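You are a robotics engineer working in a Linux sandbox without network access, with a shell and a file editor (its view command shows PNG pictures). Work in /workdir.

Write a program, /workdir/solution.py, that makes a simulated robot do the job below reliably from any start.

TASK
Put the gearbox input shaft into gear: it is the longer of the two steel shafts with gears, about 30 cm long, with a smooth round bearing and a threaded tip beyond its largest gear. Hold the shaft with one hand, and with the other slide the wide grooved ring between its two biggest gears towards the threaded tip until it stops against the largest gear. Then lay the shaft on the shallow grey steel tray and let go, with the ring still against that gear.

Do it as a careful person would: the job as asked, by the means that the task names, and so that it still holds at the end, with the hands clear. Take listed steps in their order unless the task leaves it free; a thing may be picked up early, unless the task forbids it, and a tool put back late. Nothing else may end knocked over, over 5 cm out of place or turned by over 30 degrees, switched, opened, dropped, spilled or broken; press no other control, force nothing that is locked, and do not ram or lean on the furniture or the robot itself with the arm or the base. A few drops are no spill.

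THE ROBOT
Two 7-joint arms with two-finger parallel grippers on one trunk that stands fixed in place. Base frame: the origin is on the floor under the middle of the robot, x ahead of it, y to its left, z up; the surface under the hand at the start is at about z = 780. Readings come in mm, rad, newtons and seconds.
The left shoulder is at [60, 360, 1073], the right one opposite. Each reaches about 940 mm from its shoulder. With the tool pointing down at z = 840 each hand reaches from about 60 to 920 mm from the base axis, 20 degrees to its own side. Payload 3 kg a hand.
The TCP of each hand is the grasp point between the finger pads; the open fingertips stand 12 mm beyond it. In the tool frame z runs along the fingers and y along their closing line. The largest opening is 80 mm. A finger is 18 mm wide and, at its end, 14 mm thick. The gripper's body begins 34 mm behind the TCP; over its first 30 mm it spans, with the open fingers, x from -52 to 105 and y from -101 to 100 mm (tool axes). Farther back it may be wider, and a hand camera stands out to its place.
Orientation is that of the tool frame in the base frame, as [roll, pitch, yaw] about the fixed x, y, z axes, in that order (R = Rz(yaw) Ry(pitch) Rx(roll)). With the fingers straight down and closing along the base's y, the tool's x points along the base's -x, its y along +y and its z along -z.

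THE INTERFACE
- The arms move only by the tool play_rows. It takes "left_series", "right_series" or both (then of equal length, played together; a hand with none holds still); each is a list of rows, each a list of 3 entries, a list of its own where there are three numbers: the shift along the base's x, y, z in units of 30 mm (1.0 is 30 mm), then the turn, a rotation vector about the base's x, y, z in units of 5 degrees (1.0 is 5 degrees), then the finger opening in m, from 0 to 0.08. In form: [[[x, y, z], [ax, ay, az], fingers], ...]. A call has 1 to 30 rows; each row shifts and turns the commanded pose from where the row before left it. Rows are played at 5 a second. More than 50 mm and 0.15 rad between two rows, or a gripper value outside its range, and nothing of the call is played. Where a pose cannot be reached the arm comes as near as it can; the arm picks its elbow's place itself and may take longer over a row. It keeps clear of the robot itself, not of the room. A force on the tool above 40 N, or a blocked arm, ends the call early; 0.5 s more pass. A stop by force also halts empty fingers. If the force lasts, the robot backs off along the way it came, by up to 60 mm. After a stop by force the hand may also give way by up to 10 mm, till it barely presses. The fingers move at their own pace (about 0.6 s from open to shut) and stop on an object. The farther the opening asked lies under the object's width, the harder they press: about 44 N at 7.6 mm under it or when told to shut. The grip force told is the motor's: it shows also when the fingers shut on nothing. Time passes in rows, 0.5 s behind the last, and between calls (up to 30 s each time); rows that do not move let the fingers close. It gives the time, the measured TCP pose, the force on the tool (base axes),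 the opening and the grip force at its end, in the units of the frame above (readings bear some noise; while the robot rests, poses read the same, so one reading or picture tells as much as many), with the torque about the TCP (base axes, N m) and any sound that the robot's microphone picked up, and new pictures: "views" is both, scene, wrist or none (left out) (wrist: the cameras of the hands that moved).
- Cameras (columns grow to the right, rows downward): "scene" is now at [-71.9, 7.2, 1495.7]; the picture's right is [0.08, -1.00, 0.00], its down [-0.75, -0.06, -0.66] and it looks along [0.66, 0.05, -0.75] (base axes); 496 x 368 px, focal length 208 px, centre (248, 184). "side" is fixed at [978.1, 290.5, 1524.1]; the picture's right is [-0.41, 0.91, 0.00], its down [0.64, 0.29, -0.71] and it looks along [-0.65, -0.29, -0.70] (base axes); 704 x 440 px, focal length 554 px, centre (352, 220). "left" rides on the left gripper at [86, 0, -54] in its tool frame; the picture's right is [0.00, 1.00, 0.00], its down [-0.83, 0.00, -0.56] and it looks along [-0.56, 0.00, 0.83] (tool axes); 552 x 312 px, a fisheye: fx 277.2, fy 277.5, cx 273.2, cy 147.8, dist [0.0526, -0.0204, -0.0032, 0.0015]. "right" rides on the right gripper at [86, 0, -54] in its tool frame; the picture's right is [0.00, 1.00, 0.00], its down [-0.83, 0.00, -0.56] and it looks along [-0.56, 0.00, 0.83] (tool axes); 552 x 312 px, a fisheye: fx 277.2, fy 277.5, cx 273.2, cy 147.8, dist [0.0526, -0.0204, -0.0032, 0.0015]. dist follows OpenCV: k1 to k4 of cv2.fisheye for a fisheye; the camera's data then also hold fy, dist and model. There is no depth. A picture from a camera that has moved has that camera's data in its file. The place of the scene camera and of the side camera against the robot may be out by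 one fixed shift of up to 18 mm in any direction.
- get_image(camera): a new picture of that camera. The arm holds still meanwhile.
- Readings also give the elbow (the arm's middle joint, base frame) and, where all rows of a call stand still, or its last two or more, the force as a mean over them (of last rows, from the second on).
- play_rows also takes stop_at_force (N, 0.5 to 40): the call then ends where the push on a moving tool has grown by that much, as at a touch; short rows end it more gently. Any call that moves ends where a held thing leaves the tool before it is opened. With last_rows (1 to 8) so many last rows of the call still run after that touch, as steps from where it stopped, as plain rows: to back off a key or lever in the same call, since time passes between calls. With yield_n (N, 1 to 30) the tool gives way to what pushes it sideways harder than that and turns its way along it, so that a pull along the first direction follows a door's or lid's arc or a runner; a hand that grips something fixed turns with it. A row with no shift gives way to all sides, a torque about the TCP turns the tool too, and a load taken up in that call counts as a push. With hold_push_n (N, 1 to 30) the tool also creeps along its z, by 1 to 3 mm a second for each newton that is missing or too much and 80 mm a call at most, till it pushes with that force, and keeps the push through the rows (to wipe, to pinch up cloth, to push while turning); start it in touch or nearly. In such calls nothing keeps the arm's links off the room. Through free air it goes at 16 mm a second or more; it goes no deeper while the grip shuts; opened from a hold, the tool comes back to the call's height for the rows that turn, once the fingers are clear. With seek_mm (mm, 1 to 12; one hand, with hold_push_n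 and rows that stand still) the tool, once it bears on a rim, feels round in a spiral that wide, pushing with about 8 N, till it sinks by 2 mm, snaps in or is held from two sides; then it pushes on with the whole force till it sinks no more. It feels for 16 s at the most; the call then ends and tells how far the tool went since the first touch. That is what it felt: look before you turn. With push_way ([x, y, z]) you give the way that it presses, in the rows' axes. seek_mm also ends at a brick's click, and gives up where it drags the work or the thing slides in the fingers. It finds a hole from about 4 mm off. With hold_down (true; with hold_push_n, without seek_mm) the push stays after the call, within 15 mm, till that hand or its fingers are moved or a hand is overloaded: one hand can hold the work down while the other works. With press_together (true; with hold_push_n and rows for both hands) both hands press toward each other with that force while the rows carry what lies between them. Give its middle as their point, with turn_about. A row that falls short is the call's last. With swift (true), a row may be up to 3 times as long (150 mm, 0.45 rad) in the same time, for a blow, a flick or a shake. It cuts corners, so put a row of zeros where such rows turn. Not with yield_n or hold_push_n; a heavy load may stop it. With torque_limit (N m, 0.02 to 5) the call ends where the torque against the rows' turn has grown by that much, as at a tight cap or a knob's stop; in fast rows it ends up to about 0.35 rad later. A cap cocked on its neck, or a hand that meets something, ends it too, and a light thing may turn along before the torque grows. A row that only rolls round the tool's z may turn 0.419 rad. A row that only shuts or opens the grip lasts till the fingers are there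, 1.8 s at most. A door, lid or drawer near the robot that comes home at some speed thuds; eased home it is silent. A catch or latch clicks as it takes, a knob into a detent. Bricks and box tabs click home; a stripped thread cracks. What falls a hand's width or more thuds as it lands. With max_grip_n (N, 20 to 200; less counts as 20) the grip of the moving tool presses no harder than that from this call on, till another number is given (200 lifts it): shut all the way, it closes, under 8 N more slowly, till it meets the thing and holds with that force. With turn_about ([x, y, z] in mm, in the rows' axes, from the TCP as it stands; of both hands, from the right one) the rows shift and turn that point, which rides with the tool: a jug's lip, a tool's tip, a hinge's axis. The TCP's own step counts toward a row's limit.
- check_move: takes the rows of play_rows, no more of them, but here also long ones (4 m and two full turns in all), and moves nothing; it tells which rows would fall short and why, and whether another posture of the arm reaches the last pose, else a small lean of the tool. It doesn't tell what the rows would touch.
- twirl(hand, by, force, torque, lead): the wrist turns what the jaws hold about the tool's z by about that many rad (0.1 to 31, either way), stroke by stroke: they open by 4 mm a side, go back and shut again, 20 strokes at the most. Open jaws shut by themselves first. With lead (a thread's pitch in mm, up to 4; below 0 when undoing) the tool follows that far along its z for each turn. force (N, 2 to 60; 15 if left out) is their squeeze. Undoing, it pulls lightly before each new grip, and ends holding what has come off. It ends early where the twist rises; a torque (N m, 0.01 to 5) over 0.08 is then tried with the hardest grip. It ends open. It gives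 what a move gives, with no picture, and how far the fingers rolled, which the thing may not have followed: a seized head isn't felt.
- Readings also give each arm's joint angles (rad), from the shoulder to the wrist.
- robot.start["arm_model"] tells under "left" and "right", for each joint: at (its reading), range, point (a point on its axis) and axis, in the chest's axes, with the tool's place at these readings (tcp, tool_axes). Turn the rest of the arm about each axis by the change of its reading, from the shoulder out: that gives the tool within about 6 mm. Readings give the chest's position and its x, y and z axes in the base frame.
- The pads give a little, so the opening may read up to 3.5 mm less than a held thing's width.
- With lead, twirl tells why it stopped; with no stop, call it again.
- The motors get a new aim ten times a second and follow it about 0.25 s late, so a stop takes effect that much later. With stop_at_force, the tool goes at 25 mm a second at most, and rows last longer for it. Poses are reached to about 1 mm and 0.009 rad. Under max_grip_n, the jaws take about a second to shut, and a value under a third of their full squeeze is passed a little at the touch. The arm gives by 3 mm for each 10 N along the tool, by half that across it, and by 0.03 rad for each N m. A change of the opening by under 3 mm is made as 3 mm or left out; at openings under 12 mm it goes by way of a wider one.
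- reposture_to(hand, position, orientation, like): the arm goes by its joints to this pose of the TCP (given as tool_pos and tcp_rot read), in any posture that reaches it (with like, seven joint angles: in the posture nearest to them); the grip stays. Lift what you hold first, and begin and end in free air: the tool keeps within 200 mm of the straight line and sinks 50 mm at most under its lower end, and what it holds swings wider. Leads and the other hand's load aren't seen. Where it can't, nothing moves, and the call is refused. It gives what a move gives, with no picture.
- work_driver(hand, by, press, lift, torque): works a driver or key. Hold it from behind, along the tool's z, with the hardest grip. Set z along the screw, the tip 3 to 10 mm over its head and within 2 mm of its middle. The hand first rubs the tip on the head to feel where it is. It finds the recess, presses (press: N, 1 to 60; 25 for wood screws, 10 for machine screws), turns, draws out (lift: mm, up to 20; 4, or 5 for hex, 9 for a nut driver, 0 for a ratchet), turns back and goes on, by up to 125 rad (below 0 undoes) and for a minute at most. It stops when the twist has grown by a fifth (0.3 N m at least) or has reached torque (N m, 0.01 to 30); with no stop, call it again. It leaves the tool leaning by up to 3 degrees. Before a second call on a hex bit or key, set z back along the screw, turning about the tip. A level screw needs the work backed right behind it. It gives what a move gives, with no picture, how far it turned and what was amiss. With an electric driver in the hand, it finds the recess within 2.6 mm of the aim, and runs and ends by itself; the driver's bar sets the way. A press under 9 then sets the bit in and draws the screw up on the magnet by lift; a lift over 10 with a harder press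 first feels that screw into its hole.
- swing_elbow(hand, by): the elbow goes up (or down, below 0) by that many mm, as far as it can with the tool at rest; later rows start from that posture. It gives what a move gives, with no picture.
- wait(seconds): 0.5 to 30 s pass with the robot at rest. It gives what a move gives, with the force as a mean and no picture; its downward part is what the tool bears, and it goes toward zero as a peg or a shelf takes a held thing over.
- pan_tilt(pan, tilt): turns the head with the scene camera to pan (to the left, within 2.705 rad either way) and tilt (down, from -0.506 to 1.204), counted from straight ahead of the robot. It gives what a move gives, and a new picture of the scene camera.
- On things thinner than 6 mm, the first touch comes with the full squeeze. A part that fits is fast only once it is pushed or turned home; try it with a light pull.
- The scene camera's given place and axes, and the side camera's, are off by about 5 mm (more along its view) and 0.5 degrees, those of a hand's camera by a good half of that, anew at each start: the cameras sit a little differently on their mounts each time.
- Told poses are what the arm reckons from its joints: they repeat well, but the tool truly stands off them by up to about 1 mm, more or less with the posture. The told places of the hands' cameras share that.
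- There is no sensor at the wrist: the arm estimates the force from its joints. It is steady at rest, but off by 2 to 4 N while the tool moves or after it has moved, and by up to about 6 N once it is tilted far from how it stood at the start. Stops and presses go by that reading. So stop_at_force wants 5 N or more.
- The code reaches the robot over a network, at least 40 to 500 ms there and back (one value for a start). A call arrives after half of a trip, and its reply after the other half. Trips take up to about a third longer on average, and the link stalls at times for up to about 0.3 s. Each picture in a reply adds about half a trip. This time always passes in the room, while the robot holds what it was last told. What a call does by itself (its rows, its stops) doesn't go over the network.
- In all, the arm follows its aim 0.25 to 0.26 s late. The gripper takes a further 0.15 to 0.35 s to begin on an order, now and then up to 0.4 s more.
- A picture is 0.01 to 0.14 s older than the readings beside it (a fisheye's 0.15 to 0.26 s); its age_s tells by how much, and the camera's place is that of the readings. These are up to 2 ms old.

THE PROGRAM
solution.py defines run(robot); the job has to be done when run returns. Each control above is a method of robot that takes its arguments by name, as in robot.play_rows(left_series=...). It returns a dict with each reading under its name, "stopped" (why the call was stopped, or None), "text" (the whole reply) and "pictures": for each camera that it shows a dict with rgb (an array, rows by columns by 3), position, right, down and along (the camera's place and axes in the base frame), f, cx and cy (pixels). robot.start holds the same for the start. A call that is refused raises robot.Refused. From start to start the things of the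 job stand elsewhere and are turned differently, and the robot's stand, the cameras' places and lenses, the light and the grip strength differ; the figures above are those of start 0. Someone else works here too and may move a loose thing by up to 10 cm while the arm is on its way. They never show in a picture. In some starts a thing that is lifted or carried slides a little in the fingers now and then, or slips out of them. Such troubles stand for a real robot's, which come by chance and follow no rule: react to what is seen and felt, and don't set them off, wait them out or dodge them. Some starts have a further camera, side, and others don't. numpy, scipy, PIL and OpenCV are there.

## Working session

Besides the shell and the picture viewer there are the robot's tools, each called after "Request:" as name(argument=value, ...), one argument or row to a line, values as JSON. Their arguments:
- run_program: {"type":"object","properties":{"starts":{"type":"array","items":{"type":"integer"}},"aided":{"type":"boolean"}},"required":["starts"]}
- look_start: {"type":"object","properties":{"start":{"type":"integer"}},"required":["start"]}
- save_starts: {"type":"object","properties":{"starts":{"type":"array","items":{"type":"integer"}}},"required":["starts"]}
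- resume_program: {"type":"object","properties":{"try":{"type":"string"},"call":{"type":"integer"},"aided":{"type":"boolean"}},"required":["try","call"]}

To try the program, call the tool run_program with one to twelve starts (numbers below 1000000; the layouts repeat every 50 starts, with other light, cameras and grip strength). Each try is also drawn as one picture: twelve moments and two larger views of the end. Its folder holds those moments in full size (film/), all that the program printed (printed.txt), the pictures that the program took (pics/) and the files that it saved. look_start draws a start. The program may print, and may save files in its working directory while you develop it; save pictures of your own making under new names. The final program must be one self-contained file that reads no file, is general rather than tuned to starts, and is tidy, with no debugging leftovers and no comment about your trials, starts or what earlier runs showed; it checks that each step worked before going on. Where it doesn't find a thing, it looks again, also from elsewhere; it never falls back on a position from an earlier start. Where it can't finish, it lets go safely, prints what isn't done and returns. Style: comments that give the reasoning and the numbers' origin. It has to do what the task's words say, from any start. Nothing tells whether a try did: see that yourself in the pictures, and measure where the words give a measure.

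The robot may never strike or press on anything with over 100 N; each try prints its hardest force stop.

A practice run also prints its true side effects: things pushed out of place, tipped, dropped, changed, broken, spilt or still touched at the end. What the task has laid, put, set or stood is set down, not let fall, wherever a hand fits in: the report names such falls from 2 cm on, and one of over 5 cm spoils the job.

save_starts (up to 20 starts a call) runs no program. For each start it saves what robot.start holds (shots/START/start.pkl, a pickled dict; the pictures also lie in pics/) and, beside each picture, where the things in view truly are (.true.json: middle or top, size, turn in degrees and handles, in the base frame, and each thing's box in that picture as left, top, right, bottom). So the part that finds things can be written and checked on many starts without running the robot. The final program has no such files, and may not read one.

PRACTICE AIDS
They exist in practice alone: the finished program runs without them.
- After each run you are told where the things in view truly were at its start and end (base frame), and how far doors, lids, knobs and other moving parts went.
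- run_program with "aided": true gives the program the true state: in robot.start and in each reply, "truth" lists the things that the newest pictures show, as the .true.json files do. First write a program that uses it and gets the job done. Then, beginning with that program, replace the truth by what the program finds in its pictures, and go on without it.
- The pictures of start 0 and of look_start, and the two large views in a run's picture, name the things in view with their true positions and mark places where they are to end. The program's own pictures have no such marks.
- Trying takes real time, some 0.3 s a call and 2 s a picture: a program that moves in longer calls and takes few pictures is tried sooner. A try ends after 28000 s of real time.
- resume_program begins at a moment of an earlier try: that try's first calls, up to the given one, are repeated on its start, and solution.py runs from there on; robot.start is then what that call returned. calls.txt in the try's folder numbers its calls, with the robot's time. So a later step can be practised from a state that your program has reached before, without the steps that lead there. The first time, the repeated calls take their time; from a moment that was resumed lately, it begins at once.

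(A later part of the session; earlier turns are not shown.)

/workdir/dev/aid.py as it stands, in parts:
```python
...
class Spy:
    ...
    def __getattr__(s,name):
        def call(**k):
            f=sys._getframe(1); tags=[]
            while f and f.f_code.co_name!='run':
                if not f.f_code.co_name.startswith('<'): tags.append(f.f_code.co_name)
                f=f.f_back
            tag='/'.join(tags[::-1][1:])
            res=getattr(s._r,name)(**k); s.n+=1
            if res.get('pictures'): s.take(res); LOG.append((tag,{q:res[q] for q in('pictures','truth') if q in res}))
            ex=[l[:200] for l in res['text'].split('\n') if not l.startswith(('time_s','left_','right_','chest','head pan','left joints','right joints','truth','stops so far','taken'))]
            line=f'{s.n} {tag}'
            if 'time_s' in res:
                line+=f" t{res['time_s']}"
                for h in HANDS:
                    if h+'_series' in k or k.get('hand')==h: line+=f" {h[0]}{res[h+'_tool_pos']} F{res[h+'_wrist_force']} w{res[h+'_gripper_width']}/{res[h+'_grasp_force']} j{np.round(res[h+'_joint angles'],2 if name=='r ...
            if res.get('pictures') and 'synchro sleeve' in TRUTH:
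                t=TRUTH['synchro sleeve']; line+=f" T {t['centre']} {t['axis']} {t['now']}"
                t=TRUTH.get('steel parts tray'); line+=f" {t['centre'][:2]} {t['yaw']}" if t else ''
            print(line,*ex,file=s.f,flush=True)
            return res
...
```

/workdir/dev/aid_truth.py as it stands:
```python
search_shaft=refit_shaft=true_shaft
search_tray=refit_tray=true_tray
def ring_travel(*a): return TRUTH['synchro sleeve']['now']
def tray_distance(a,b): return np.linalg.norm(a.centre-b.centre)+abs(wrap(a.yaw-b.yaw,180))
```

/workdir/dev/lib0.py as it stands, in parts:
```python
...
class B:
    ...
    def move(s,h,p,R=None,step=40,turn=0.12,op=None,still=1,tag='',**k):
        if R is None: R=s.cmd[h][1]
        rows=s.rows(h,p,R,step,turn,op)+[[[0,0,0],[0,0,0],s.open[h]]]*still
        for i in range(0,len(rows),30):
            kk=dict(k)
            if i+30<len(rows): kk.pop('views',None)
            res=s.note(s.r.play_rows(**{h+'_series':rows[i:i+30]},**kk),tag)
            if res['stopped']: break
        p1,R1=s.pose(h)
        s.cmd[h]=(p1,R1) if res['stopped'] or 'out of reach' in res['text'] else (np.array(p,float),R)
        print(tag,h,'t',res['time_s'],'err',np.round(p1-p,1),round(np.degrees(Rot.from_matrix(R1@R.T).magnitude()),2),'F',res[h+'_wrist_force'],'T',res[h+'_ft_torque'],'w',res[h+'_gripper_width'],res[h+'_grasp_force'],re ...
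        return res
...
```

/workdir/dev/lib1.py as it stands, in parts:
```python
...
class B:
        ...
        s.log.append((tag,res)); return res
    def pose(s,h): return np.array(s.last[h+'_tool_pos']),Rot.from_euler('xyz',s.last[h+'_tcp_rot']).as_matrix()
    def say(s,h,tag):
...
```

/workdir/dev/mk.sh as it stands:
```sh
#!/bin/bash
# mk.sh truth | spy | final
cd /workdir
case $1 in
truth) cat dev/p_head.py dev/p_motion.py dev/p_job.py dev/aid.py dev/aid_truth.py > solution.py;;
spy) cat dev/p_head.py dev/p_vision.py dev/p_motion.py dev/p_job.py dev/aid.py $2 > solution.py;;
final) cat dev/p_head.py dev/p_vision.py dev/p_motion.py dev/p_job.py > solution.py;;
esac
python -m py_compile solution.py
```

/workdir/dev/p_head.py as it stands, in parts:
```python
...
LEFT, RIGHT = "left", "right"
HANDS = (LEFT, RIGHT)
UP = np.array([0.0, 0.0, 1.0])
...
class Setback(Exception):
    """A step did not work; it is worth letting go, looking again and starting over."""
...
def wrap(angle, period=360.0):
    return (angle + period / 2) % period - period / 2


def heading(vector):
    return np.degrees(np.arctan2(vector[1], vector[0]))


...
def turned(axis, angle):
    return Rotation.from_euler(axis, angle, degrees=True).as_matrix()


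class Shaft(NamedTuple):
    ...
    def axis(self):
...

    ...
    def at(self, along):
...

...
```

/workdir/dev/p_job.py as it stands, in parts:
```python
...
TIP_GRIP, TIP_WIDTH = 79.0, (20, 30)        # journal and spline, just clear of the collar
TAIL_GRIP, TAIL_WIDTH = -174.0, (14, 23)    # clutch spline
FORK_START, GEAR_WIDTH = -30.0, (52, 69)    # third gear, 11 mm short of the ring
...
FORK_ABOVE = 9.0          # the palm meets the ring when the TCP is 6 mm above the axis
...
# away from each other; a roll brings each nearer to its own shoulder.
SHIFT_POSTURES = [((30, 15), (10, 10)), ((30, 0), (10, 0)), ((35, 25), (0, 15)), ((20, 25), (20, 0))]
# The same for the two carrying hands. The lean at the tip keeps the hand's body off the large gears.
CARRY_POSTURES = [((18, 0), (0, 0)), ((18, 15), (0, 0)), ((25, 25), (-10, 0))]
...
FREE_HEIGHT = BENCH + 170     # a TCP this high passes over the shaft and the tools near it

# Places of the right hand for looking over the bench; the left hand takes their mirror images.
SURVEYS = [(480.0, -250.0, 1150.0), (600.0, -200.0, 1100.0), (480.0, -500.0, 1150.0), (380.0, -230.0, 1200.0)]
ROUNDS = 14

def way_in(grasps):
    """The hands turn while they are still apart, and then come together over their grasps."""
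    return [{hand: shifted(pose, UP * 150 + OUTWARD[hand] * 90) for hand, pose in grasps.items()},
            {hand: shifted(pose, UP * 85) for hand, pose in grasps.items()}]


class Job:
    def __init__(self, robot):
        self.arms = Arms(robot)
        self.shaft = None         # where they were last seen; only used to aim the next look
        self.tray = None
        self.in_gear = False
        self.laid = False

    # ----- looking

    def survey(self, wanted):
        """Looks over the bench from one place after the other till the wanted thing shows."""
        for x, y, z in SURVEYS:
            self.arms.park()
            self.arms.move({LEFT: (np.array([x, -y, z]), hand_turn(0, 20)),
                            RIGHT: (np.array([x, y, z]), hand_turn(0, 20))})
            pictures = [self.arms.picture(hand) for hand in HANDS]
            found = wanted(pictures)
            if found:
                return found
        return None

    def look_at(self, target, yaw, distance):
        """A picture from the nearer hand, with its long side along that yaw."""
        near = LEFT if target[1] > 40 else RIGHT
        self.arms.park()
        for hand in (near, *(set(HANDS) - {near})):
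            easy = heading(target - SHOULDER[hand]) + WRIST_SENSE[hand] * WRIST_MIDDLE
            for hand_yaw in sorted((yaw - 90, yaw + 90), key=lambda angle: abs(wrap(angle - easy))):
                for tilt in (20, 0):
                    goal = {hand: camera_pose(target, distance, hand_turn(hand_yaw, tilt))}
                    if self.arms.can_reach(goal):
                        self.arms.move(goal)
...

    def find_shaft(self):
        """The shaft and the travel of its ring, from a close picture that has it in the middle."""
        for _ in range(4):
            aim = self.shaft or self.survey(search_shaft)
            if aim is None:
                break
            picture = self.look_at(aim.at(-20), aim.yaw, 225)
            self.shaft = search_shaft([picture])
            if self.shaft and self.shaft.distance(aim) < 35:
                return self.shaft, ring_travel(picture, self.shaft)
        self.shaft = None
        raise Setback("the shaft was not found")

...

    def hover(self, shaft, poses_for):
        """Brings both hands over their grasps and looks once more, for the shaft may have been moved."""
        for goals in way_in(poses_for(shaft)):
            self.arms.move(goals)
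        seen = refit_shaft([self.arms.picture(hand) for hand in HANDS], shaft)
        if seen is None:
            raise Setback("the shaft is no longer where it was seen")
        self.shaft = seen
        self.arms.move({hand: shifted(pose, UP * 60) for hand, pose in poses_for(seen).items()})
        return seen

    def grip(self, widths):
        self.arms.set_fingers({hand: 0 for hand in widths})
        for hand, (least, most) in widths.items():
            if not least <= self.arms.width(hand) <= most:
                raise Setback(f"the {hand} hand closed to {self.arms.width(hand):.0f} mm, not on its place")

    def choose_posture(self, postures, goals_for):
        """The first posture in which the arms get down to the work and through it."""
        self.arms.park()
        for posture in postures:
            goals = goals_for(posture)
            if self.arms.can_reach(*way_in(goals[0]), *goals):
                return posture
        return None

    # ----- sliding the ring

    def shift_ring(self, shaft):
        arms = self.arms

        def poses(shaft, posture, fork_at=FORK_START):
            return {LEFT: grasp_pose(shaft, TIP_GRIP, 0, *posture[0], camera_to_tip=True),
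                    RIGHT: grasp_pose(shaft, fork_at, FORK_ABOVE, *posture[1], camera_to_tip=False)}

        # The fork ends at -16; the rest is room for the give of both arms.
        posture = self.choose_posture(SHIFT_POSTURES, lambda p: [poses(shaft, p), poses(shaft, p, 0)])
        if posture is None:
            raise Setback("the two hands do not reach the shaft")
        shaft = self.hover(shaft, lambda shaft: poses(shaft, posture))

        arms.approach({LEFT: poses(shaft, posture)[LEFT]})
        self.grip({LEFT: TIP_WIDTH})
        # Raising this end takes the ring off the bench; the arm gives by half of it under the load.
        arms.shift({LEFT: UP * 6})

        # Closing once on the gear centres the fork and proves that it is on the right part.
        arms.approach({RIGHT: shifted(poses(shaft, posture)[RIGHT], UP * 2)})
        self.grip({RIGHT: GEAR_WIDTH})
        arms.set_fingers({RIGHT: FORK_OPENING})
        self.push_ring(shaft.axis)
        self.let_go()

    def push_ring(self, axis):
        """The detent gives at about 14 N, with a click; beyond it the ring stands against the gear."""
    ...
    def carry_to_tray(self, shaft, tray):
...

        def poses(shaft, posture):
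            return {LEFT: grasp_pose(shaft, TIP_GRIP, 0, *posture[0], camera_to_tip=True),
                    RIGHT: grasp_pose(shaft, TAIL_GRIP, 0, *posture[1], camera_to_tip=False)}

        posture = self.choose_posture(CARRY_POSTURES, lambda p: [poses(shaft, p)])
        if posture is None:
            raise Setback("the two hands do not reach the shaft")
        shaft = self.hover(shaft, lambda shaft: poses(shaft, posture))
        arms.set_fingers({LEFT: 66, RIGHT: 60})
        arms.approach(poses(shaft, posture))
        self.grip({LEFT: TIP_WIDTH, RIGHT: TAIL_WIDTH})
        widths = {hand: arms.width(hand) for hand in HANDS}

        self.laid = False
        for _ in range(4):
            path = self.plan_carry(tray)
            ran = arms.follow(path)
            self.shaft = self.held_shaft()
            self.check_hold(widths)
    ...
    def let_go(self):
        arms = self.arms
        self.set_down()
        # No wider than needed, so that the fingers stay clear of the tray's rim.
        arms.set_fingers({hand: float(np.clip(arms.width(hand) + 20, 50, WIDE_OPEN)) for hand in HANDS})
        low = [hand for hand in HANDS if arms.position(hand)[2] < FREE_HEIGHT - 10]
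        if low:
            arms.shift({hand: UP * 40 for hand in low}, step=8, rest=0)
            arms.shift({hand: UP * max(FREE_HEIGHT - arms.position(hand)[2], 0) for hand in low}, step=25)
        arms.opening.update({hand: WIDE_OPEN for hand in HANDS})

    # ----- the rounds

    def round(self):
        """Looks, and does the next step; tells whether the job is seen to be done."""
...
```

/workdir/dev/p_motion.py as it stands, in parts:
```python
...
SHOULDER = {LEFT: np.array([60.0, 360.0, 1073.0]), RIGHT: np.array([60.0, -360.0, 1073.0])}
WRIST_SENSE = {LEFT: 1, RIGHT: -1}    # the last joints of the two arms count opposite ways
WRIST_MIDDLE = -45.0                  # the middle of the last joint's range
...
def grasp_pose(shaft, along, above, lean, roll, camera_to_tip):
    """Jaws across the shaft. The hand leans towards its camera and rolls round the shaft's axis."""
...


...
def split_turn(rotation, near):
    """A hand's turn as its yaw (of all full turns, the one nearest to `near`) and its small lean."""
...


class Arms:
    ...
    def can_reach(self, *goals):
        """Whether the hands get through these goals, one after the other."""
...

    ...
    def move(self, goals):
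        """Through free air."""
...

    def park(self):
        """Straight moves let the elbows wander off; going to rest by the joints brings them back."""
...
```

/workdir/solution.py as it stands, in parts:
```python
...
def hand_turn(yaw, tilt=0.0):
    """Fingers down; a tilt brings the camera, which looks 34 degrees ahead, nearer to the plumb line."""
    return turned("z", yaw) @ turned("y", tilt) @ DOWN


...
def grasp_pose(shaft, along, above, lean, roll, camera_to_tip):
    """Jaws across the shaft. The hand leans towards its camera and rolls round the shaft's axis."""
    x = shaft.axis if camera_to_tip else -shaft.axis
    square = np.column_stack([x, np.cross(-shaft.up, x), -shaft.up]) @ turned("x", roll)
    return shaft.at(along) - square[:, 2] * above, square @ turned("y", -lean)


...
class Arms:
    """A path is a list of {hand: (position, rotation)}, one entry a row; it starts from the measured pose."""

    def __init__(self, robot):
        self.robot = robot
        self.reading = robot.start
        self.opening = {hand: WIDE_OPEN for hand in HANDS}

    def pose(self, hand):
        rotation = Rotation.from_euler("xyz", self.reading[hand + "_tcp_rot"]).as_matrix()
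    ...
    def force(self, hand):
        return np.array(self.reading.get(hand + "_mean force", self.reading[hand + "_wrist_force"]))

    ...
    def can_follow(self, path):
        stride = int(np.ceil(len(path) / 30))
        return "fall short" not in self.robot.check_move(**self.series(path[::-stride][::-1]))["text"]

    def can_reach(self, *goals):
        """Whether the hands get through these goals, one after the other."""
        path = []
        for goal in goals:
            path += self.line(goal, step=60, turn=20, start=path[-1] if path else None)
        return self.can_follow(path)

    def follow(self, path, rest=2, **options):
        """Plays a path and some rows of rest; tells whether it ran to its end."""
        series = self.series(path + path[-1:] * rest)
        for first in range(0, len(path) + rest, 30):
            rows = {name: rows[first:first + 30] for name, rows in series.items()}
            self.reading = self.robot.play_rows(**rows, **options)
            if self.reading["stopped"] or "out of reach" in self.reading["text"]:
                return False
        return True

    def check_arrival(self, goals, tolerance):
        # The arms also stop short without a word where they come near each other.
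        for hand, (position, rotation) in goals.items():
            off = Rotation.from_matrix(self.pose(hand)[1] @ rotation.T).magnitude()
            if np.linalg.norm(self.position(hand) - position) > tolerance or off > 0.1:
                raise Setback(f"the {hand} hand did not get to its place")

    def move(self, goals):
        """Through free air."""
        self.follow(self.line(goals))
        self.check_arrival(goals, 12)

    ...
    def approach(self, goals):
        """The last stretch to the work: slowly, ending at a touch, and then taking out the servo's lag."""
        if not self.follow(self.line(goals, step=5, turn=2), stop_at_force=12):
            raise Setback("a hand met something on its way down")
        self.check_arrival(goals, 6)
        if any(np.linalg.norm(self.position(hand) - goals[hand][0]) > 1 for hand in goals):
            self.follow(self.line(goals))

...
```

```bash
cd /workdir; grep -v "push_ring\|set_down" runs/018_start31/trace.txt | sed 's/ F\[[^]]*\]//g' | cut -c1-260
```

```text
1 find_shaft/survey/park t2.4 l[449.3, 430.2, 1100.3] w80.0/0.1 j[-0.16, -0.49, -0.02, 2.49, -0.0, 1.14, -0.78]
2 find_shaft/survey/park t4.8 r[450.0, -430.5, 1100.3] w80.0/0.1 j[-0.17, -0.49, -0.01, 2.48, -0.0, 1.15, -0.79]
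3 find_shaft/survey/move/follow t7.2 l[479.6, 250.6, 1149.6] w80.0/0.0 j[-0.1, -0.2, 0.3, 2.0, 0.1, 1.6, 0.2] r[480.4, -249.2, 1150.1] w80.0/0.0 j[-0.1, -0.2, 0.3, 2.0, 0.1, 1.6, 0.2]
4 find_shaft/survey/picture T [496.0, -152.0, 820.0] [-0.99, 0.02, 0.12] 0.0 [696.0, 300.0] 2.0
5 find_shaft/survey/picture T [496.0, -152.0, 820.0] [-0.99, 0.02, 0.12] 0.0 [696.0, 300.0] 2.0
6 find_shaft/look_at/park t10.3 l[450.1, 430.7, 1100.1] w80.0/0.1 j[-0.17, -0.49, -0.01, 2.48, -0.0, 1.15, -0.78]
7 find_shaft/look_at/park t12.6 r[449.7, -430.0, 1100.3] w80.0/0.0 j[-0.17, -0.49, -0.0, 2.49, -0.0, 1.14, -0.78]
8 find_shaft/look_at/can_reach/can_follow every row is in reach
9 find_shaft/look_at/move/follow t15.9 r[516.6, -145.4, 954.9] w80.0/0.0 j[0.2, 0.1, 0.4, 2.2, -0.4, 1.0, -0.8]
10 find_shaft/look_at/picture T [496.0, -152.0, 820.0] [-0.99, 0.02, 0.12] 0.0 [696.0, 300.0] 2.0
11 shift_ring/choose_posture/park t18.4 r[449.4, -430.1, 1099.8] w80.0/0.1 j[-0.14, -0.49, -0.03, 2.48, -0.01, 1.15, -0.78]
12 shift_ring/choose_posture/can_reach/can_follow every row is in reach
13 shift_ring/hover/move/follow t24.4 l[416.5, -59.3, 980.4] w80.0/0.1 j[-0.9, -0.1, 1.7, 2.5, -0.3, 0.2, 1.2] r[527.9, -242.8, 975.7] w80.0/0.0 j[0.4, 0.1, -0.3, 2.2, 0.3, 1.1, -3.1]
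14 shift_ring/hover/move/follow t26.3 l[417.9, -150.5, 914.1] w80.0/0.0 j[-1.4, -0.4, 2.4, 2.2, 0.2, 0.2, 1.0] r[526.6, -154.5, 910.7] w80.0/0.1 j[0.5, 0.2, -0.2, 2.2, 0.4, 1.0, -3.0]
15 shift_ring/hover/picture T [496.0, -152.0, 820.0] [-0.99, 0.02, 0.12] 0.0 [696.0, 300.0] 2.0
16 shift_ring/hover/picture T [496.0, -152.0, 820.0] [-0.99, 0.02, 0.12] 0.0 [696.0, 300.0] 2.0
17 shift_ring/hover/move/follow t28.5 l[417.1, -150.0, 889.4] w80.0/0.1 j[-1.5, -0.5, 2.5, 2.2, 0.3, 0.1, 1.0] r[526.7, -154.3, 885.2] w80.0/0.1 j[0.5, 0.3, -0.2, 2.2, 0.4, 0.9, -3.1]
18 shift_ring/approach/follow t32.1 l[417.5, -150.1, 829.6] w80.0/0.0 j[-1.6, -0.6, 2.7, 2.2, 0.3, -0.0, 0.9]
19 shift_ring/grip/set_fingers/follow t34.5 l[417.4, -150.5, 830.0] w26.8/36.9 j[-1.6, -0.6, 2.7, 2.2, 0.3, -0.0, 0.9]
20 shift_ring/shift/follow t36.1 l[417.8, -150.4, 831.9] w26.8/37.1 j[-1.6, -0.6, 2.7, 2.2, 0.3, 0.0, 0.9]
21 shift_ring/approach/follow t39.9 r[527.0, -154.4, 827.7] w80.0/0.1 j[0.5, 0.4, -0.1, 2.2, 0.4, 0.8, -3.1]
22 shift_ring/grip/set_fingers/follow t42.3 r[527.4, -155.6, 830.2] w63.5/37.2 j[0.5, 0.4, -0.1, 2.2, 0.4, 0.8, -3.1]
23 shift_ring/set_fingers/follow t45.3 r[527.8, -155.9, 830.8] w70.5/0.1 j[0.5, 0.4, -0.1, 2.2, 0.4, 0.8, -3.1]
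39 shift_ring/let_go/set_fingers/follow t75.7 l[416.1, -151.2, 831.1] w50.2/0.0 j[-1.6, -0.6, 2.7, 2.2, 0.3, -0.0, 0.9] r[510.5, -154.4, 829.5] w80.0/0.1 j[0.5, 0.4, -0.1, 2.2, 0.4, 0.8, -3.1]
40 shift_ring/let_go/shift/follow t77.6 l[416.8, -150.0, 866.9] w50.2/0.1 j[-1.5, -0.5, 2.5, 2.2, 0.3, 0.1, 0.9] r[510.3, -155.2, 869.0] w80.0/0.0 j[0.5, 0.3, -0.1, 2.3, 0.4, 0.9, -3.1]
41 shift_ring/let_go/shift/follow t79.6 l[417.8, -150.3, 950.6] w50.2/0.0 j[-1.3, -0.4, 2.3, 2.2, 0.2, 0.2, 1.0] r[510.1, -155.2, 950.2] w80.0/0.0 j[0.5, 0.1, -0.1, 2.2, 0.3, 1.0, -3.0]
42 find_shaft/look_at/park/shift/follow t81.8 l[417.4, -31.0, 981.1] w80.0/0.0 j[-0.4, -0.1, 1.2, 2.6, -0.2, 0.2, 1.1] r[509.6, -274.8, 980.5] w80.0/0.1 j[0.3, 0.0, -0.2, 2.3, 0.2, 1.1, -3.1]
43 find_shaft/look_at/park t85.4 l[449.6, 429.7, 1099.6] w80.0/0.0 j[-0.18, -0.49, 0.0, 2.49, 0.0, 1.14, -0.79]
44 find_shaft/look_at/park t89.6 r[450.3, -430.1, 1099.7] w80.0/0.0 j[-0.17, -0.49, -0.01, 2.48, -0.01, 1.14, -0.78]
45 find_shaft/look_at/can_reach/can_follow every row is in reach
46 find_shaft/look_at/move/follow t92.9 r[516.0, -145.4, 955.5] w80.0/0.1 j[0.2, 0.1, 0.4, 2.2, -0.4, 1.0, -0.8]
47 find_shaft/look_at/picture T [489.0, -149.0, 820.0] [-0.99, 0.02, 0.12] 5.0 [696.0, 300.0] 2.0
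48 find_tray/survey/park t95.3 r[449.8, -430.3, 1100.2] w80.0/0.2 j[-0.14, -0.49, -0.03, 2.48, -0.02, 1.14, -0.77]
49 find_tray/survey/move/follow t97.7 l[480.1, 250.4, 1150.5] w80.0/0.0 j[-0.1, -0.2, 0.3, 2.0, 0.1, 1.6, 0.2] r[479.8, -249.3, 1149.5] w80.0/0.1 j[-0.1, -0.2, 0.3, 2.0, 0.1, 1.6, 0.2]
50 find_tray/survey/picture T [489.0, -149.0, 820.0] [-0.99, 0.02, 0.12] 5.0 [696.0, 300.0] 2.0
51 find_tray/survey/picture T [489.0, -149.0, 820.0] [-0.99, 0.02, 0.12] 5.0 [696.0, 300.0] 2.0
52 carry_to_tray/choose_posture/park t100.8 l[449.7, 430.4, 1100.0] w80.0/0.1 j[-0.19, -0.49, 0.01, 2.48, 0.0, 1.15, -0.79]
53 carry_to_tray/choose_posture/park t103.1 r[450.2, -429.9, 1099.7] w80.0/0.1 j[-0.15, -0.49, -0.03, 2.49, -0.01, 1.14, -0.78]
54 carry_to_tray/choose_posture/can_reach/can_follow every row is in reach
55 carry_to_tray/hover/move/follow t108.8 l[416.5, -57.0, 978.2] w80.0/0.0 j[-0.0, 0.1, 0.9, 2.3, -0.4, 0.7, 1.1] r[666.1, -242.8, 948.4] w80.0/0.1 j[0.1, 0.4, 0.0, 1.8, 0.0, 1.0, -2.9]
56 carry_to_tray/hover/move/follow t110.7 l[415.3, -147.7, 913.8] w80.0/0.1 j[0.3, 0.5, 0.8, 2.0, -0.7, 0.8, 1.5] r[666.5, -152.9, 884.2] w80.0/0.0 j[0.2, 0.6, 0.1, 1.8, -0.0, 0.9, -2.8]
57 carry_to_tray/hover/picture T [489.0, -149.0, 820.0] [-0.99, 0.02, 0.12] 5.0 [696.0, 300.0] 2.0
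58 carry_to_tray/hover/picture T [489.0, -149.0, 820.0] [-0.99, 0.02, 0.12] 5.0 [696.0, 300.0] 2.0
59 carry_to_tray/hover/move/follow t113.1 l[415.7, -147.9, 889.0] w80.0/0.0 j[0.3, 0.6, 0.7, 2.0, -0.8, 0.8, 1.5] r[667.4, -152.3, 858.4] w80.0/0.1 j[0.2, 0.6, 0.1, 1.8, -0.0, 0.9, -2.8]
60 carry_to_tray/set_fingers/follow t115.5 l[415.6, -147.8, 889.0] w65.9/0.0 j[0.3, 0.6, 0.7, 2.0, -0.8, 0.8, 1.5] r[667.3, -152.2, 858.4] w60.0/0.0 j[0.2, 0.6, 0.1, 1.7, -0.0, 0.9, -2.8]
61 carry_to_tray/approach/follow t119.3 l[415.5, -147.7, 829.2] w65.9/0.1 j[0.4, 0.7, 0.6, 2.0, -0.9, 0.7, 1.6] r[667.6, -152.4, 798.9] w60.0/0.0 j[0.2, 0.7, 0.1, 1.7, -0.0, 0.8, -2.8]
62 carry_to_tray/approach/follow t120.7 l[415.5, -147.6, 829.3] w65.9/0.1 j[0.4, 0.7, 0.6, 2.0, -0.9, 0.7, 1.6] r[666.6, -152.6, 797.8] w60.0/0.0 j[0.2, 0.7, 0.1, 1.7, -0.0, 0.8, -2.8]
63 carry_to_tray/grip/set_fingers/follow t123.5 l[415.5, -147.5, 829.3] w26.4/36.8 j[0.4, 0.7, 0.6, 2.0, -0.9, 0.7, 1.6] r[666.6, -152.4, 797.8] w18.1/37.1 j[0.2, 0.7, 0.1, 1.7, -0.0, 0.8, -2.8]
64 carry_to_tray/plan_carry/can_follow every row is in reach
65 carry_to_tray/follow t130.7 l[499.9, -20.6, 827.1] w26.2/37.3 j[-0.2, 0.7, 0.8, 2.2, -1.0, 0.5, 0.4] r[651.2, -223.0, 832.4] w18.1/37.1 j[0.2, 0.5, -0.0, 2.0, 0.2, 0.7, -2.2]
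66 carry_to_tray/follow t137.5 l[644.7, 119.8, 856.9] w26.2/37.0 j[-0.6, 1.0, 1.1, 1.8, -0.8, 0.9, -1.1] r[550.6, -115.6, 857.8] w18.1/36.9 j[0.6, 0.3, -0.2, 2.3, 0.4, 0.4, -1.0]
67 carry_to_tray/follow t144.1 l[784.7, 303.0, 857.0] w26.2/37.1 j[-0.5, 1.2, 1.0, 1.1, -0.9, 1.5, -2.7] r[532.3, 293.0, 857.5] w17.7/37.3 j[1.3, 1.1, -0.5, 1.1, 0.3, 0.9, 0.9]
68 carry_to_tray/picture T [711.0, 300.0, 854.0] [1.0, 0.04, 0.01] 5.0 [696.0, 300.0] 2.0
69 carry_to_tray/picture T [711.0, 300.0, 854.0] [1.0, 0.04, 0.01] 5.0 [696.0, 300.0] 2.0
70 carry_to_tray/shift/follow t147.7 l[784.4, 303.4, 826.6] w26.2/37.1 j[-0.5, 1.3, 1.0, 1.1, -0.9, 1.4, -2.7] r[531.4, 293.8, 827.1] w18.1/37.1 j[1.3, 1.1, -0.5, 1.0, 0.3, 0.9, 0.9]
75 carry_to_tray/let_go/set_fingers/follow t158.0 l[784.1, 303.6, 825.7] w50.4/0.0 j[-0.5, 1.3, 1.1, 1.1, -1.0, 1.4, -2.7] r[531.5, 293.9, 827.4] w50.0/0.2 j[1.3, 1.1, -0.5, 1.0, 0.3, 0.9, 0.9]
76 carry_to_tray/let_go/shift/follow t159.8 l[783.6, 303.4, 858.8] w50.4/0.0 j[-0.5, 1.2, 1.1, 1.1, -0.9, 1.5, -2.7] r[531.5, 293.8, 863.0] w50.0/0.1 j[1.3, 1.1, -0.5, 1.1, 0.3, 0.9, 0.9]
77 carry_to_tray/let_go/shift/follow t161.8 l[783.8, 302.6, 949.5] w50.4/0.0 j[-0.5, 1.1, 1.1, 1.0, -0.9, 1.6, -2.7] r[532.3, 293.3, 949.6] w50.0/0.0 j[1.3, 1.0, -0.5, 1.0, 0.2, 1.1, 0.9]
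78 find_shaft/look_at/park/shift/follow t163.9 l[783.6, 423.3, 979.8] w80.0/0.0 j[-0.6, 1.1, 1.1, 1.0, -0.9, 1.7, -2.9] r[531.7, 173.7, 979.2] w80.0/0.1 j[1.4, 0.6, -0.6, 1.7, 0.2, 0.8, 0.8]
79 find_shaft/look_at/park t167.8 l[449.9, 430.2, 1100.4] w80.0/0.0 j[-0.17, -0.49, -0.01, 2.49, -0.0, 1.14, -0.78]
80 find_shaft/look_at/park t171.3 r[449.6, -430.1, 1100.3] w80.0/0.0 j[-0.16, -0.49, -0.01, 2.49, -0.01, 1.14, -0.78]
81 find_shaft/look_at/can_reach/can_follow every row is in reach
82 find_shaft/look_at/move/follow t174.5 l[686.1, 292.4, 994.5] w80.0/0.2 j[0.1, 0.4, 0.2, 1.8, -0.4, 1.1, -1.1]
83 find_shaft/look_at/picture T [711.0, 303.0, 823.0] [1.0, 0.04, 0.01] 5.0 [696.0, 300.0] 2.0
84 find_shaft/look_at/park t177.3 l[449.6, 430.0, 1099.9] w80.0/0.1 j[-0.14, -0.49, -0.03, 2.49, -0.01, 1.14, -0.78]
85 find_shaft/look_at/can_reach/can_follow every row is in reach
86 find_shaft/look_at/move/follow t180.6 l[686.9, 295.0, 960.4] w80.0/0.2 j[0.1, 0.4, 0.1, 1.8, -0.4, 1.1, -1.1]
87 find_shaft/look_at/picture T [711.0, 303.0, 823.0] [1.0, 0.04, 0.01] 5.0 [696.0, 300.0] 2.0
88 find_tray/survey/park t183.6 l[450.0, 429.5, 1099.9] w80.0/0.0 j[-0.16, -0.49, -0.01, 2.48, -0.01, 1.14, -0.78]
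89 find_tray/survey/move/follow t186.1 l[480.0, 250.9, 1149.8] w80.0/0.0 j[-0.1, -0.2, 0.3, 2.0, 0.1, 1.6, 0.2] r[479.7, -250.1, 1150.1] w80.0/0.1 j[-0.1, -0.2, 0.3, 2.0, 0.1, 1.6, 0.2]
90 find_tray/survey/picture T [711.0, 303.0, 823.0] [1.0, 0.04, 0.01] 5.0 [696.0, 300.0] 2.0
91 find_tray/survey/picture T [711.0, 303.0, 823.0] [1.0, 0.04, 0.01] 5.0 [696.0, 300.0] 2.0
```

```bash
cd /workdir; cat > dev/e12.py <<'E'
def swing(A,hand,pose,j2=0.5):
    position, rotation = pose
    bearing = heading(position - SHOULDER[hand]); sense = WRIST_SENSE[hand]
    yaw, _ = split_turn(rotation, bearing + sense*WRIST_MIDDLE)
    like = [-sense*np.radians(bearing), j2, 0, 2.0, 0, 0.9, sense*np.radians(yaw - bearing)]
    A.reading=A.robot.reposture_to(hand=hand,position=position.tolist(),orientation=Rotation.from_matrix(rotation).as_euler('xyz').tolist(),like=[float(x) for x in like])
def run(robot):
    job=Job(robot); A=job.arms
    J=lambda: ' '.join(str(np.round(A.reading[h+'_joint angles'],1).tolist()).replace(' ','') for h in HANDS)
    for x,y,yaw in [(446,-103,179),(446,-203,179),(546,-203,179),(496,-153,179),(546,-103,179)]:
        shaft=Shaft(np.array([x,y,820.]),yaw,7)
        for posture in [((30,0),(10,0)),((30,15),(10,10)),((25,0),(15,0))]:
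            P=lambda f:{LEFT: grasp_pose(shaft, TIP_GRIP, 0, *posture[0], camera_to_tip=True),RIGHT: grasp_pose(shaft, f, FORK_ABOVE, *posture[1], camera_to_tip=False)}
            A.park(); w=way_in(P(-30))
            try:
                for h in HANDS: swing(A,h,w[0][h])
            except robot.Refused as e: print(x,y,yaw,posture,'refused',e); continue
            j=J(); ok=A.can_reach(w[1],P(-30),P(0))
            if ok: A.move(w[1])
            print(x,y,yaw,posture,ok,j,'->',J())
E
cat dev/p_head.py dev/p_motion.py dev/p_job.py dev/e12.py > solution.py
```

```text
(no output)
```

Request:
run_program(
  starts=[0],
  aided=true,
)

```text
start 0: the program ran to its end; ended at 288 s after 104 calls; force stops 0; side effects: none; picture: runs/019_start0/film.png
truly, at the start (base frame, mm): input shaft middle [490.0, -153.0, 815.0], turned -90.0 degrees; synchro sleeve middle [446.0, -152.0, 820.0], slid to 0.0 (shut -5.0, open 5.0); steel parts tray middle [521.0, 307.0, 794.0], turned -79.0 degrees; third gear middle [466.0, -153.0, 818.0], turned to 0.2 degrees (shut 0.0, open 360.0); fourth gear middle [424.0, -152.0, 823.0], turned to 0.5 degrees (shut 0.0, open 360.0); ball bearing middle [404.0, -152.0, 826.0], turned -90.0 degrees; spacer collar middle [392.0, -151.0, 827.0], turned -90.0 degrees; wire brush middle [685.0, 540.0, 800.0], turned -86.0 degrees; flange bolt middle [853.0, 134.0, 786.0], turned 5.0 degrees; long shift fork middle [871.0, 376.0, 807.0], turned -4.0 degrees; flange bolt middle [891.0, 167.0, 786.0], turned -30.0 degrees
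truly, at the end (base frame, mm): input shaft middle [490.0, -153.0, 815.0], turned -90.0 degrees; synchro sleeve middle [446.0, -152.0, 820.0], slid to 0.0 (shut -5.0, open 5.0); steel parts tray middle [521.0, 307.0, 794.0], turned -79.0 degrees; third gear middle [466.0, -153.0, 818.0], turned to 0.2 degrees (shut 0.0, open 360.0); fourth gear middle [424.0, -152.0, 823.0], turned to 0.5 degrees (shut 0.0, open 360.0); ball bearing middle [404.0, -152.0, 826.0], turned -90.0 degrees; spacer collar middle [392.0, -151.0, 827.0], turned -90.0 degrees; swarf chip middle [671.0, -87.0, 783.0], turned -50.0 degrees; swarf chip middle [672.0, -115.0, 783.0], turned -42.0 degrees; swarf chip middle [672.0, -140.0, 783.0], turned -51.0 degrees; swarf chip middle [670.0, -56.0, 783.0], turned 0.0 degrees; swarf chip middle [700.0, -110.0, 783.0], turned 87.0 degrees; swarf chip middle [696.0, -142.0, 783.0], turned 20.0 degrees; swarf chip middle [700.0, -80.0, 783.0], turned 8.0 degrees; swarf chip middle [695.0, -59.0, 783.0], turned 19.0 degrees; soft-faced mallet middle [807.0, -49.0, 795.0], turned -131.0 degrees
truly, parts that move: synchro sleeve slides from -5 (shut) to 5 (open) mm: 0 at the start, 0 to 0 on the way, 0 at the end; third gear turns from 0 (shut) to 360 (open) degrees: 0.2 at the start, 0.2 to 0.2 on the way, 0.2 at the end; fourth gear turns from 0 (shut) to 360 (open) degrees: 0.5 at the start, 0.5 to 0.5 on the way, 0.5 at the end
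 ((30, 0), (10, 0)) True [0.8,-0.1,0.1,2.6,-0.6,0.6,1.4] [0.3,-0.0,0.1,2.3,0.1,1.1,-2.8] -> [0.9,0.2,0.1,2.3,-0.8,0.5,1.6] [0.4,0.2,0.1,2.2,0.2,1.0,-2.7]
446 -103 179 ((30, 15), (10, 10)) True [0.9,-0.2,-0.0,2.7,-0.6,0.2,1.5] [0.3,-0.0,-0.1,2.3,0.3,1.1,-3.0] -> [0.9,0.2,0.0,2.4,-1.0,0.2,1.9] [0.4,0.2,0.0,2.3,0.4,0.9,-2.9]
446 -103 179 ((25, 0), (15, 0)) True [0.9,-0.1,0.0,2.5,-0.4,0.6,1.3] [0.3,0.0,0.1,2.2,0.1,1.2,-2.9] -> [0.9,0.2,0.1,2.3,-0.6,0.5,1.5] [0.4,0.2,0.1,2.2,0.2,1.1,-2.7]
446 -203 179 ((30, 0), (10, 0)) True [1.2,0.1,-0.2,2.3,-0.6,0.7,1.5] [0.2,-0.1,-0.1,2.4,0.0,1.1,-3.0] -> [1.2,0.4,-0.1,2.0,-0.5,0.6,1.5] [0.3,0.1,0.0,2.4,0.1,1.0,-2.9]
446 -203 179 ((30, 15), (10, 10)) True [1.1,0.1,-0.1,2.4,-0.6,0.3,1.6] [0.3,-0.1,-0.2,2.4,0.2,1.1,-3.2] -> [1.2,0.4,-0.1,2.1,-0.7,0.3,1.8] [0.4,0.1,-0.1,2.4,0.3,0.9,-3.1]
446 -203 179 ((25, 0), (15, 0)) True [1.2,0.1,-0.2,2.2,-0.4,0.7,1.3] [0.2,-0.0,-0.1,2.3,0.1,1.2,-3.0] -> [1.2,0.4,-0.1,2.0,-0.4,0.6,1.4] [0.3,0.1,0.0,2.3,0.1,1.1,-2.9]
546 -203 179 ((30, 0), (10, 0)) True [1.0,0.2,-0.1,2.1,-0.5,0.6,1.3] [-0.0,0.2,0.1,2.0,0.0,1.2,-3.0] -> [1.1,0.5,-0.1,1.8,-0.5,0.6,1.3] [0.1,0.3,0.2,2.0,0.0,1.1,-2.8]
546 -203 179 ((30, 15), (10, 10)) True [0.7,0.2,0.2,2.2,-0.5,0.3,1.4] [-0.1,0.2,0.2,2.0,0.2,1.2,-3.1] -> [0.8,0.5,0.1,1.9,-0.7,0.4,1.6] [-0.1,0.3,0.3,2.1,0.2,1.0,-3.0]
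546 -203 179 ((25, 0), (15, 0)) True [1.0,0.2,-0.1,2.1,-0.3,0.7,1.1] [-0.2,0.3,0.3,2.0,-0.0,1.3,-3.0] -> [1.1,0.5,-0.1,1.8,-0.3,0.7,1.2] [-0.1,0.4,0.3,1.9,-0.0,1.2,-2.8]
496 -153 179 ((30, 0), (10, 0)) True [0.9,0.1,0.0,2.3,-0.6,0.6,1.4] [-0.0,0.1,0.2,2.2,0.1,1.2,-2.9] -> [1.0,0.4,0.0,2.1,-0.7,0.6,1.5] [-0.0,0.3,0.4,2.1,0.0,1.0,-2.7]
496 -153 179 ((30, 15), (10, 10)) True [0.6,0.0,0.3,2.4,-0.6,0.3,1.4] [-0.0,0.1,0.2,2.2,0.2,1.1,-3.1] -> [0.8,0.3,0.2,2.2,-0.9,0.3,1.8] [-0.0,0.2,0.4,2.2,0.2,0.9,-2.9]
496 -153 179 ((25, 0), (15, 0)) True [1.1,0.1,-0.2,2.3,-0.4,0.6,1.2] [0.1,0.1,0.2,2.1,0.1,1.3,-2.9] -> [1.2,0.4,-0.2,2.1,-0.4,0.6,1.3] [0.1,0.3,0.3,2.1,0.1,1.1,-2.8]
546 -103 179 ((30, 0), (10, 0)) True [0.8,0.0,-0.1,2.4,-0.6,0.5,1.2] [0.1,0.3,0.2,2.0,0.0,1.2,-2.8] -> [0.9,0.3,-0.0,2.1,-0.6,0.5,1.4] [0.1,0.4,0.3,1.9,-0.0,1.1,-2.7]
546 -103 179 ((30, 15), (10, 10)) True [0.5,0.0,0.2,2.5,-0.4,0.2,1.2] [0.1,0.2,0.2,2.0,0.2,1.2,-3.0] -> [0.7,0.3,0.1,2.2,-0.8,0.2,1.6] [0.2,0.4,0.2,1.9,0.2,1.0,-2.9]
546 -103 179 ((25, 0), (15, 0)) True [1.0,0.1,-0.2,2.3,-0.4,0.6,1.1] [0.0,0.3,0.3,1.9,0.0,1.3,-2.8] -> [1.0,0.3,-0.1,2.1,-0.4,0.5,1.2] [0.1,0.5,0.3,1.8,0.0,1.2,-2.7]
```

```bash
cd /workdir; cat > dev/p_motion.py <<'E'
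# ---------------------------------------------------------------------------------------------
# Moving
# ---------------------------------------------------------------------------------------------
DOWN = np.diag([-1.0, 1.0, -1.0])     # fingers down, closing along y, camera towards the robot
SHOULDER = {LEFT: np.array([60.0, 360.0, 1073.0]), RIGHT: np.array([60.0, -360.0, 1073.0])}
SIDE = {LEFT: 1, RIGHT: -1}           # the arms are mirror images, and so are their joint readings
OUTWARD = {hand: np.array([0.0, side, 0.0]) for hand, side in SIDE.items()}
WRIST_MIDDLE = -45.0                  # the middle of the last joint's range
CAMERA_AT = np.array([86.0, 0.0, -54.0])
CAMERA_ALONG = np.array([-0.5625, 0.0, 0.827])
WIDE_OPEN = 80.0


def hand_turn(yaw, tilt=0.0):
    """Fingers down; a tilt brings the camera, which looks 34 degrees ahead, nearer to the plumb line."""
    return turned("z", yaw) @ turned("y", tilt) @ DOWN


def camera_pose(target, distance, rotation):
    return target - rotation @ (CAMERA_AT + CAMERA_ALONG * distance), rotation


def grasp_pose(shaft, along, above, lean, roll, camera_to_tip):
    """Jaws across the shaft. The hand leans towards its camera and rolls round the shaft's axis."""
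    x = shaft.axis if camera_to_tip else -shaft.axis
    square = np.column_stack([x, np.cross(-shaft.up, x), -shaft.up]) @ turned("x", roll)
    return shaft.at(along) - square[:, 2] * above, square @ turned("y", -lean)


def shifted(pose, offset):
    return pose[0] + offset, pose[1]


class Arms:
    """A path is a list of {hand: (position, rotation)}, one entry a row; it starts from the measured pose."""

    def __init__(self, robot):
        self.robot = robot
        self.reading = robot.start
        self.opening = {hand: WIDE_OPEN for hand in HANDS}

    def pose(self, hand):
        rotation = Rotation.from_euler("xyz", self.reading[hand + "_tcp_rot"]).as_matrix()
        return np.array(self.reading[hand + "_tool_pos"]), rotation

    def position(self, hand):
        return self.pose(hand)[0]

    def force(self, hand):
        return np.array(self.reading.get(hand + "_mean force", self.reading[hand + "_wrist_force"]))

    def width(self, hand):
        return self.reading[hand + "_gripper_width"]

    def holds(self, hand):
        # The thinnest part of the shaft is 12 mm thick.
        return self.opening[hand] == 0 and self.width(hand) > 9

    def is_at(self, hand, pose, tolerance):
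        position, rotation = self.pose(hand)
        return (np.linalg.norm(position - pose[0]) < tolerance
                and Rotation.from_matrix(rotation @ pose[1].T).magnitude() < 0.1)

    def picture(self, hand):
        return self.robot.get_image(camera=hand)["pictures"][hand]

    # ----- long moves, by the joints

    def swing(self, hand, pose):
        """Tells whether the hand got there.

        Long straight moves let the elbow wander till a joint is at its end. This one ends with the
        elbow up, the arm pointing at the hand and the wrist turned the way round that suits its range.
        """
        if self.is_at(hand, pose, 5):
            return True
        position, rotation = pose
        bearing = heading(position - SHOULDER[hand])
        wrist = WRIST_MIDDLE + wrap(SIDE[hand] * (heading(-rotation[:, 0]) - bearing) - WRIST_MIDDLE)
        like = np.radians([-SIDE[hand] * bearing, 30, 0, 115, 0, 50, wrist])
        try:
            self.reading = self.robot.reposture_to(
                hand=hand, position=position.tolist(), like=like.tolist(),
                orientation=Rotation.from_matrix(rotation).as_euler("xyz").tolist())
        except self.robot.Refused:
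            return False
        return self.is_at(hand, pose, 12)

    def park(self):
        """High and to the sides, out of each other's way."""
        if np.linalg.norm(self.position(LEFT) - self.position(RIGHT)) < 400:
            # Apart before turning, or one hand's camera sweeps into the other hand.
            self.shift({hand: OUTWARD[hand] * 120 + UP * 30 for hand in HANDS}, step=40)
        # One arm may have to make way before the other gets through.
        for hand in (LEFT, RIGHT, LEFT):
            self.swing(hand, (np.array([450.0, SIDE[hand] * 430, 1100.0]), hand_turn(SIDE[hand] * -35)))

    # ----- short moves, in straight lines

    def line(self, goals, step=40.0, turn=7.0, start=None):
        legs = {}
        for hand, (end, end_rotation) in goals.items():
            begin, rotation = start[hand] if start else self.pose(hand)
            legs[hand] = begin, rotation, end - begin, Rotation.from_matrix(end_rotation @ rotation.T).as_rotvec()
        count = int(np.ceil(max(max(np.linalg.norm(shift) / step, np.degrees(np.linalg.norm(spin)) / turn, 1)
                                for _, _, shift, spin in legs.values())))
        return [{hand: (begin + shift * part, Rotation.from_rotvec(spin * part).as_matrix() @ rotation)
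                 for hand, (begin, rotation, shift, spin) in legs.items()}
                for part in np.arange(1, count + 1) / count]

    def series(self, path):
        series = {}
        for hand in path[0]:
            poses = [self.pose(hand)] + [entry[hand] for entry in path]
            series[hand + "_series"] = [
                [((new[0] - old[0]) / 30).tolist(),
                 (Rotation.from_matrix(new[1] @ old[1].T).as_rotvec(degrees=True) / 5).tolist(),
                 self.opening[hand] / 1000]
                for old, new in zip(poses, poses[1:])]
        return series

    def can_follow(self, path):
        stride = int(np.ceil(len(path) / 30))
        return "fall short" not in self.robot.check_move(**self.series(path[::-stride][::-1]))["text"]

    def can_reach(self, *goals):
        """Whether the hands get through these goals, one after the other."""
        path = []
        for goal in goals:
            path += self.line(goal, start=path[-1] if path else None)
        return self.can_follow(path)

    def follow(self, path, rest=2, **options):
        """Plays a path and some rows of rest; tells whether it ran to its end."""
        series = self.series(path + path[-1:] * rest)
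        for first in range(0, len(path) + rest, 30):
            rows = {name: rows[first:first + 30] for name, rows in series.items()}
            self.reading = self.robot.play_rows(**rows, **options)
            if self.reading["stopped"] or "out of reach" in self.reading["text"]:
                return False
        return True

    def check_arrival(self, goals, tolerance):
        # The arms also stop short without a word where they come near each other.
        for hand, pose in goals.items():
            if not self.is_at(hand, pose, tolerance):
                raise Setback(f"the {hand} hand did not get to its place")

    def move(self, goals):
        """Through free air."""
        self.follow(self.line(goals, step=25))
        self.check_arrival(goals, 12)

    def approach(self, goals):
        """The last stretch to the work: slowly, ending at a touch, and then taking out the servo's lag."""
        if not self.follow(self.line(goals, step=5, turn=2), stop_at_force=12):
            raise Setback("a hand met something on its way down")
        self.check_arrival(goals, 6)
        if not all(self.is_at(hand, pose, 1) for hand, pose in goals.items()):
            self.follow(self.line(goals))

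    def shift(self, offsets, step=3.0, **options):
        goals = {hand: shifted(self.pose(hand), offset) for hand, offset in offsets.items()}
        return self.follow(self.line(goals, step=step), **options)

    def set_fingers(self, openings):
        self.opening.update(openings)
        # The fingers take up to 0.75 s to begin and 0.6 s to travel.
        self.follow([{hand: self.pose(hand) for hand in openings}], rest=5)


E
python - <<'E'
j=open('dev/p_job.py').read()
old=j[j.index('    def survey(self, wanted):'):j.index('    def find_shaft(self):')]
new='''    def survey(self, wanted):
        """Looks over the bench from one place after the other till the wanted thing shows."""
        self.arms.park()
        for x, y, z in SURVEYS:
            pictures = [self.arms.picture(hand) for hand in HANDS
                        if self.arms.swing(hand, (np.array([x, SIDE[hand] * y, z]), hand_turn(0, 20)))]
            found = wanted(pictures)
            if found:
                return found
        return None

    def look_at(self, target, yaw, distance):
        """A picture from the nearer hand, with its long side along that yaw."""
        self.arms.park()
        for hand in (LEFT, RIGHT) if target[1] > 40 else (RIGHT, LEFT):
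            easy = heading(target - SHOULDER[hand]) + SIDE[hand] * WRIST_MIDDLE
            for hand_yaw in sorted((yaw - 90, yaw + 90), key=lambda angle: abs(wrap(angle - easy))):
                if self.arms.swing(hand, camera_pose(target, distance, hand_turn(hand_yaw, 20))):
                    return self.arms.picture(hand)
        raise Setback("no hand reaches a place to look from")

'''
j=j.replace(old,new)
j=j.replace('''# Places of the right hand for looking over the bench; the left hand takes their mirror images.
SURVEYS = [(480.0, -250.0, 1150.0), (600.0, -200.0, 1100.0), (480.0, -500.0, 1150.0), (380.0, -230.0, 1200.0)]''','''# Places of the left hand for looking over the bench; the right hand takes their mirror images.
SURVEYS = [(510.0, 250.0, 1150.0), (620.0, 200.0, 1100.0), (510.0, 500.0, 1150.0), (400.0, 230.0, 1200.0)]''')
old=j[j.index('    def hover(self, shaft, poses_for):'):j.index('    def grip(self, widths):')]
new='''    def hover(self, shaft, postures, goals_for):
        """Brings both hands over their grasps, in the first posture that gets them through the work.

        It looks once more from there, for the shaft may have been moved, and returns the grasps.
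        """
        arms = self.arms
        arms.park()
        for posture in postures:
            goals = goals_for(shaft, posture)
            over = {hand: shifted(pose, UP * 85) for hand, pose in goals[0].items()}
            # The hands turn while they are still apart, and then come together.
            if (all(arms.swing(hand, shifted(over[hand], UP * 65 + OUTWARD[hand] * 90)) for hand in HANDS)
                    and arms.can_reach(over, *goals)):
                break
        else:
            raise Setback("the two hands do not reach the shaft")
        arms.move(over)
        self.shaft = refit_shaft([arms.picture(hand) for hand in HANDS], shaft)
        if self.shaft is None:
            raise Setback("the shaft is no longer where it was seen")
        grasps = goals_for(self.shaft, posture)[0]
        arms.move({hand: shifted(pose, UP * 60) for hand, pose in grasps.items()})
        return grasps

'''
j=j.replace(old,new)
j=j[:j.index('    def choose_posture(')]+j[j.index('    # ----- sliding the ring'):]
j=j[:j.index('def way_in(')]+j[j.index('class Job:'):]
old=j[j.index('        def poses(shaft, posture, fork_at'):j.index('        self.grip({LEFT: TIP_WIDTH})')]
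new='''        def goals(shaft, posture):
            # The fork ends at -16; the rest of the way to 0 is room for the give of both arms.
            return [{LEFT: grasp_pose(shaft, TIP_GRIP, 0, *posture[0], camera_to_tip=True),
                     RIGHT: grasp_pose(shaft, fork_at, FORK_ABOVE, *posture[1], camera_to_tip=False)}
                    for fork_at in (FORK_START, 0)]

        grasps = self.hover(shaft, SHIFT_POSTURES, goals)
        arms.approach({LEFT: grasps[LEFT]})
'''
j=j.replace(old,new)
j=j.replace("shifted(poses(shaft, posture)[RIGHT], UP * 2)","shifted(grasps[RIGHT], UP * 2)").replace("self.push_ring(shaft.axis)","self.push_ring(self.shaft.axis)")
old=j[j.index('        def poses(shaft, posture):'):j.index('        self.grip({LEFT: TIP_WIDTH, RIGHT: TAIL_WIDTH})')]
new='''        def goals(shaft, posture):
            return [{LEFT: grasp_pose(shaft, TIP_GRIP, 0, *posture[0], camera_to_tip=True),
                     RIGHT: grasp_pose(shaft, TAIL_GRIP, 0, *posture[1], camera_to_tip=False)}]

        grasps = self.hover(shaft, CARRY_POSTURES, goals)
        arms.set_fingers({LEFT: 66, RIGHT: 60})
        arms.approach(grasps)
'''
j=j.replace(old,new)
j=j.replace("SHIFT_POSTURES = [((30, 15), (10, 10)), ((30, 0), (10, 0)),","SHIFT_POSTURES = [((30, 0), (10, 0)), ((30, 15), (10, 10)),")
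j=j.replace('''        if low:
            arms.shift({hand: UP * 40 for hand in low}, step=8, rest=0)
            arms.shift({hand: UP * max(FREE_HEIGHT - arms.position(hand)[2], 0) for hand in low}, step=25)
        arms.opening.update({hand: WIDE_OPEN for hand in HANDS})
''','''        if low:
            arms.shift({hand: UP * 60 for hand in low}, step=8, rest=0)
        arms.opening.update({hand: WIDE_OPEN for hand in HANDS})
        arms.shift({hand: UP * max(FREE_HEIGHT - arms.position(hand)[2], 0) for hand in HANDS}, step=25, rest=4)
''')
open('dev/p_job.py','w').write(j)
E
dev/mk.sh truth
```

```text
(no output)
```

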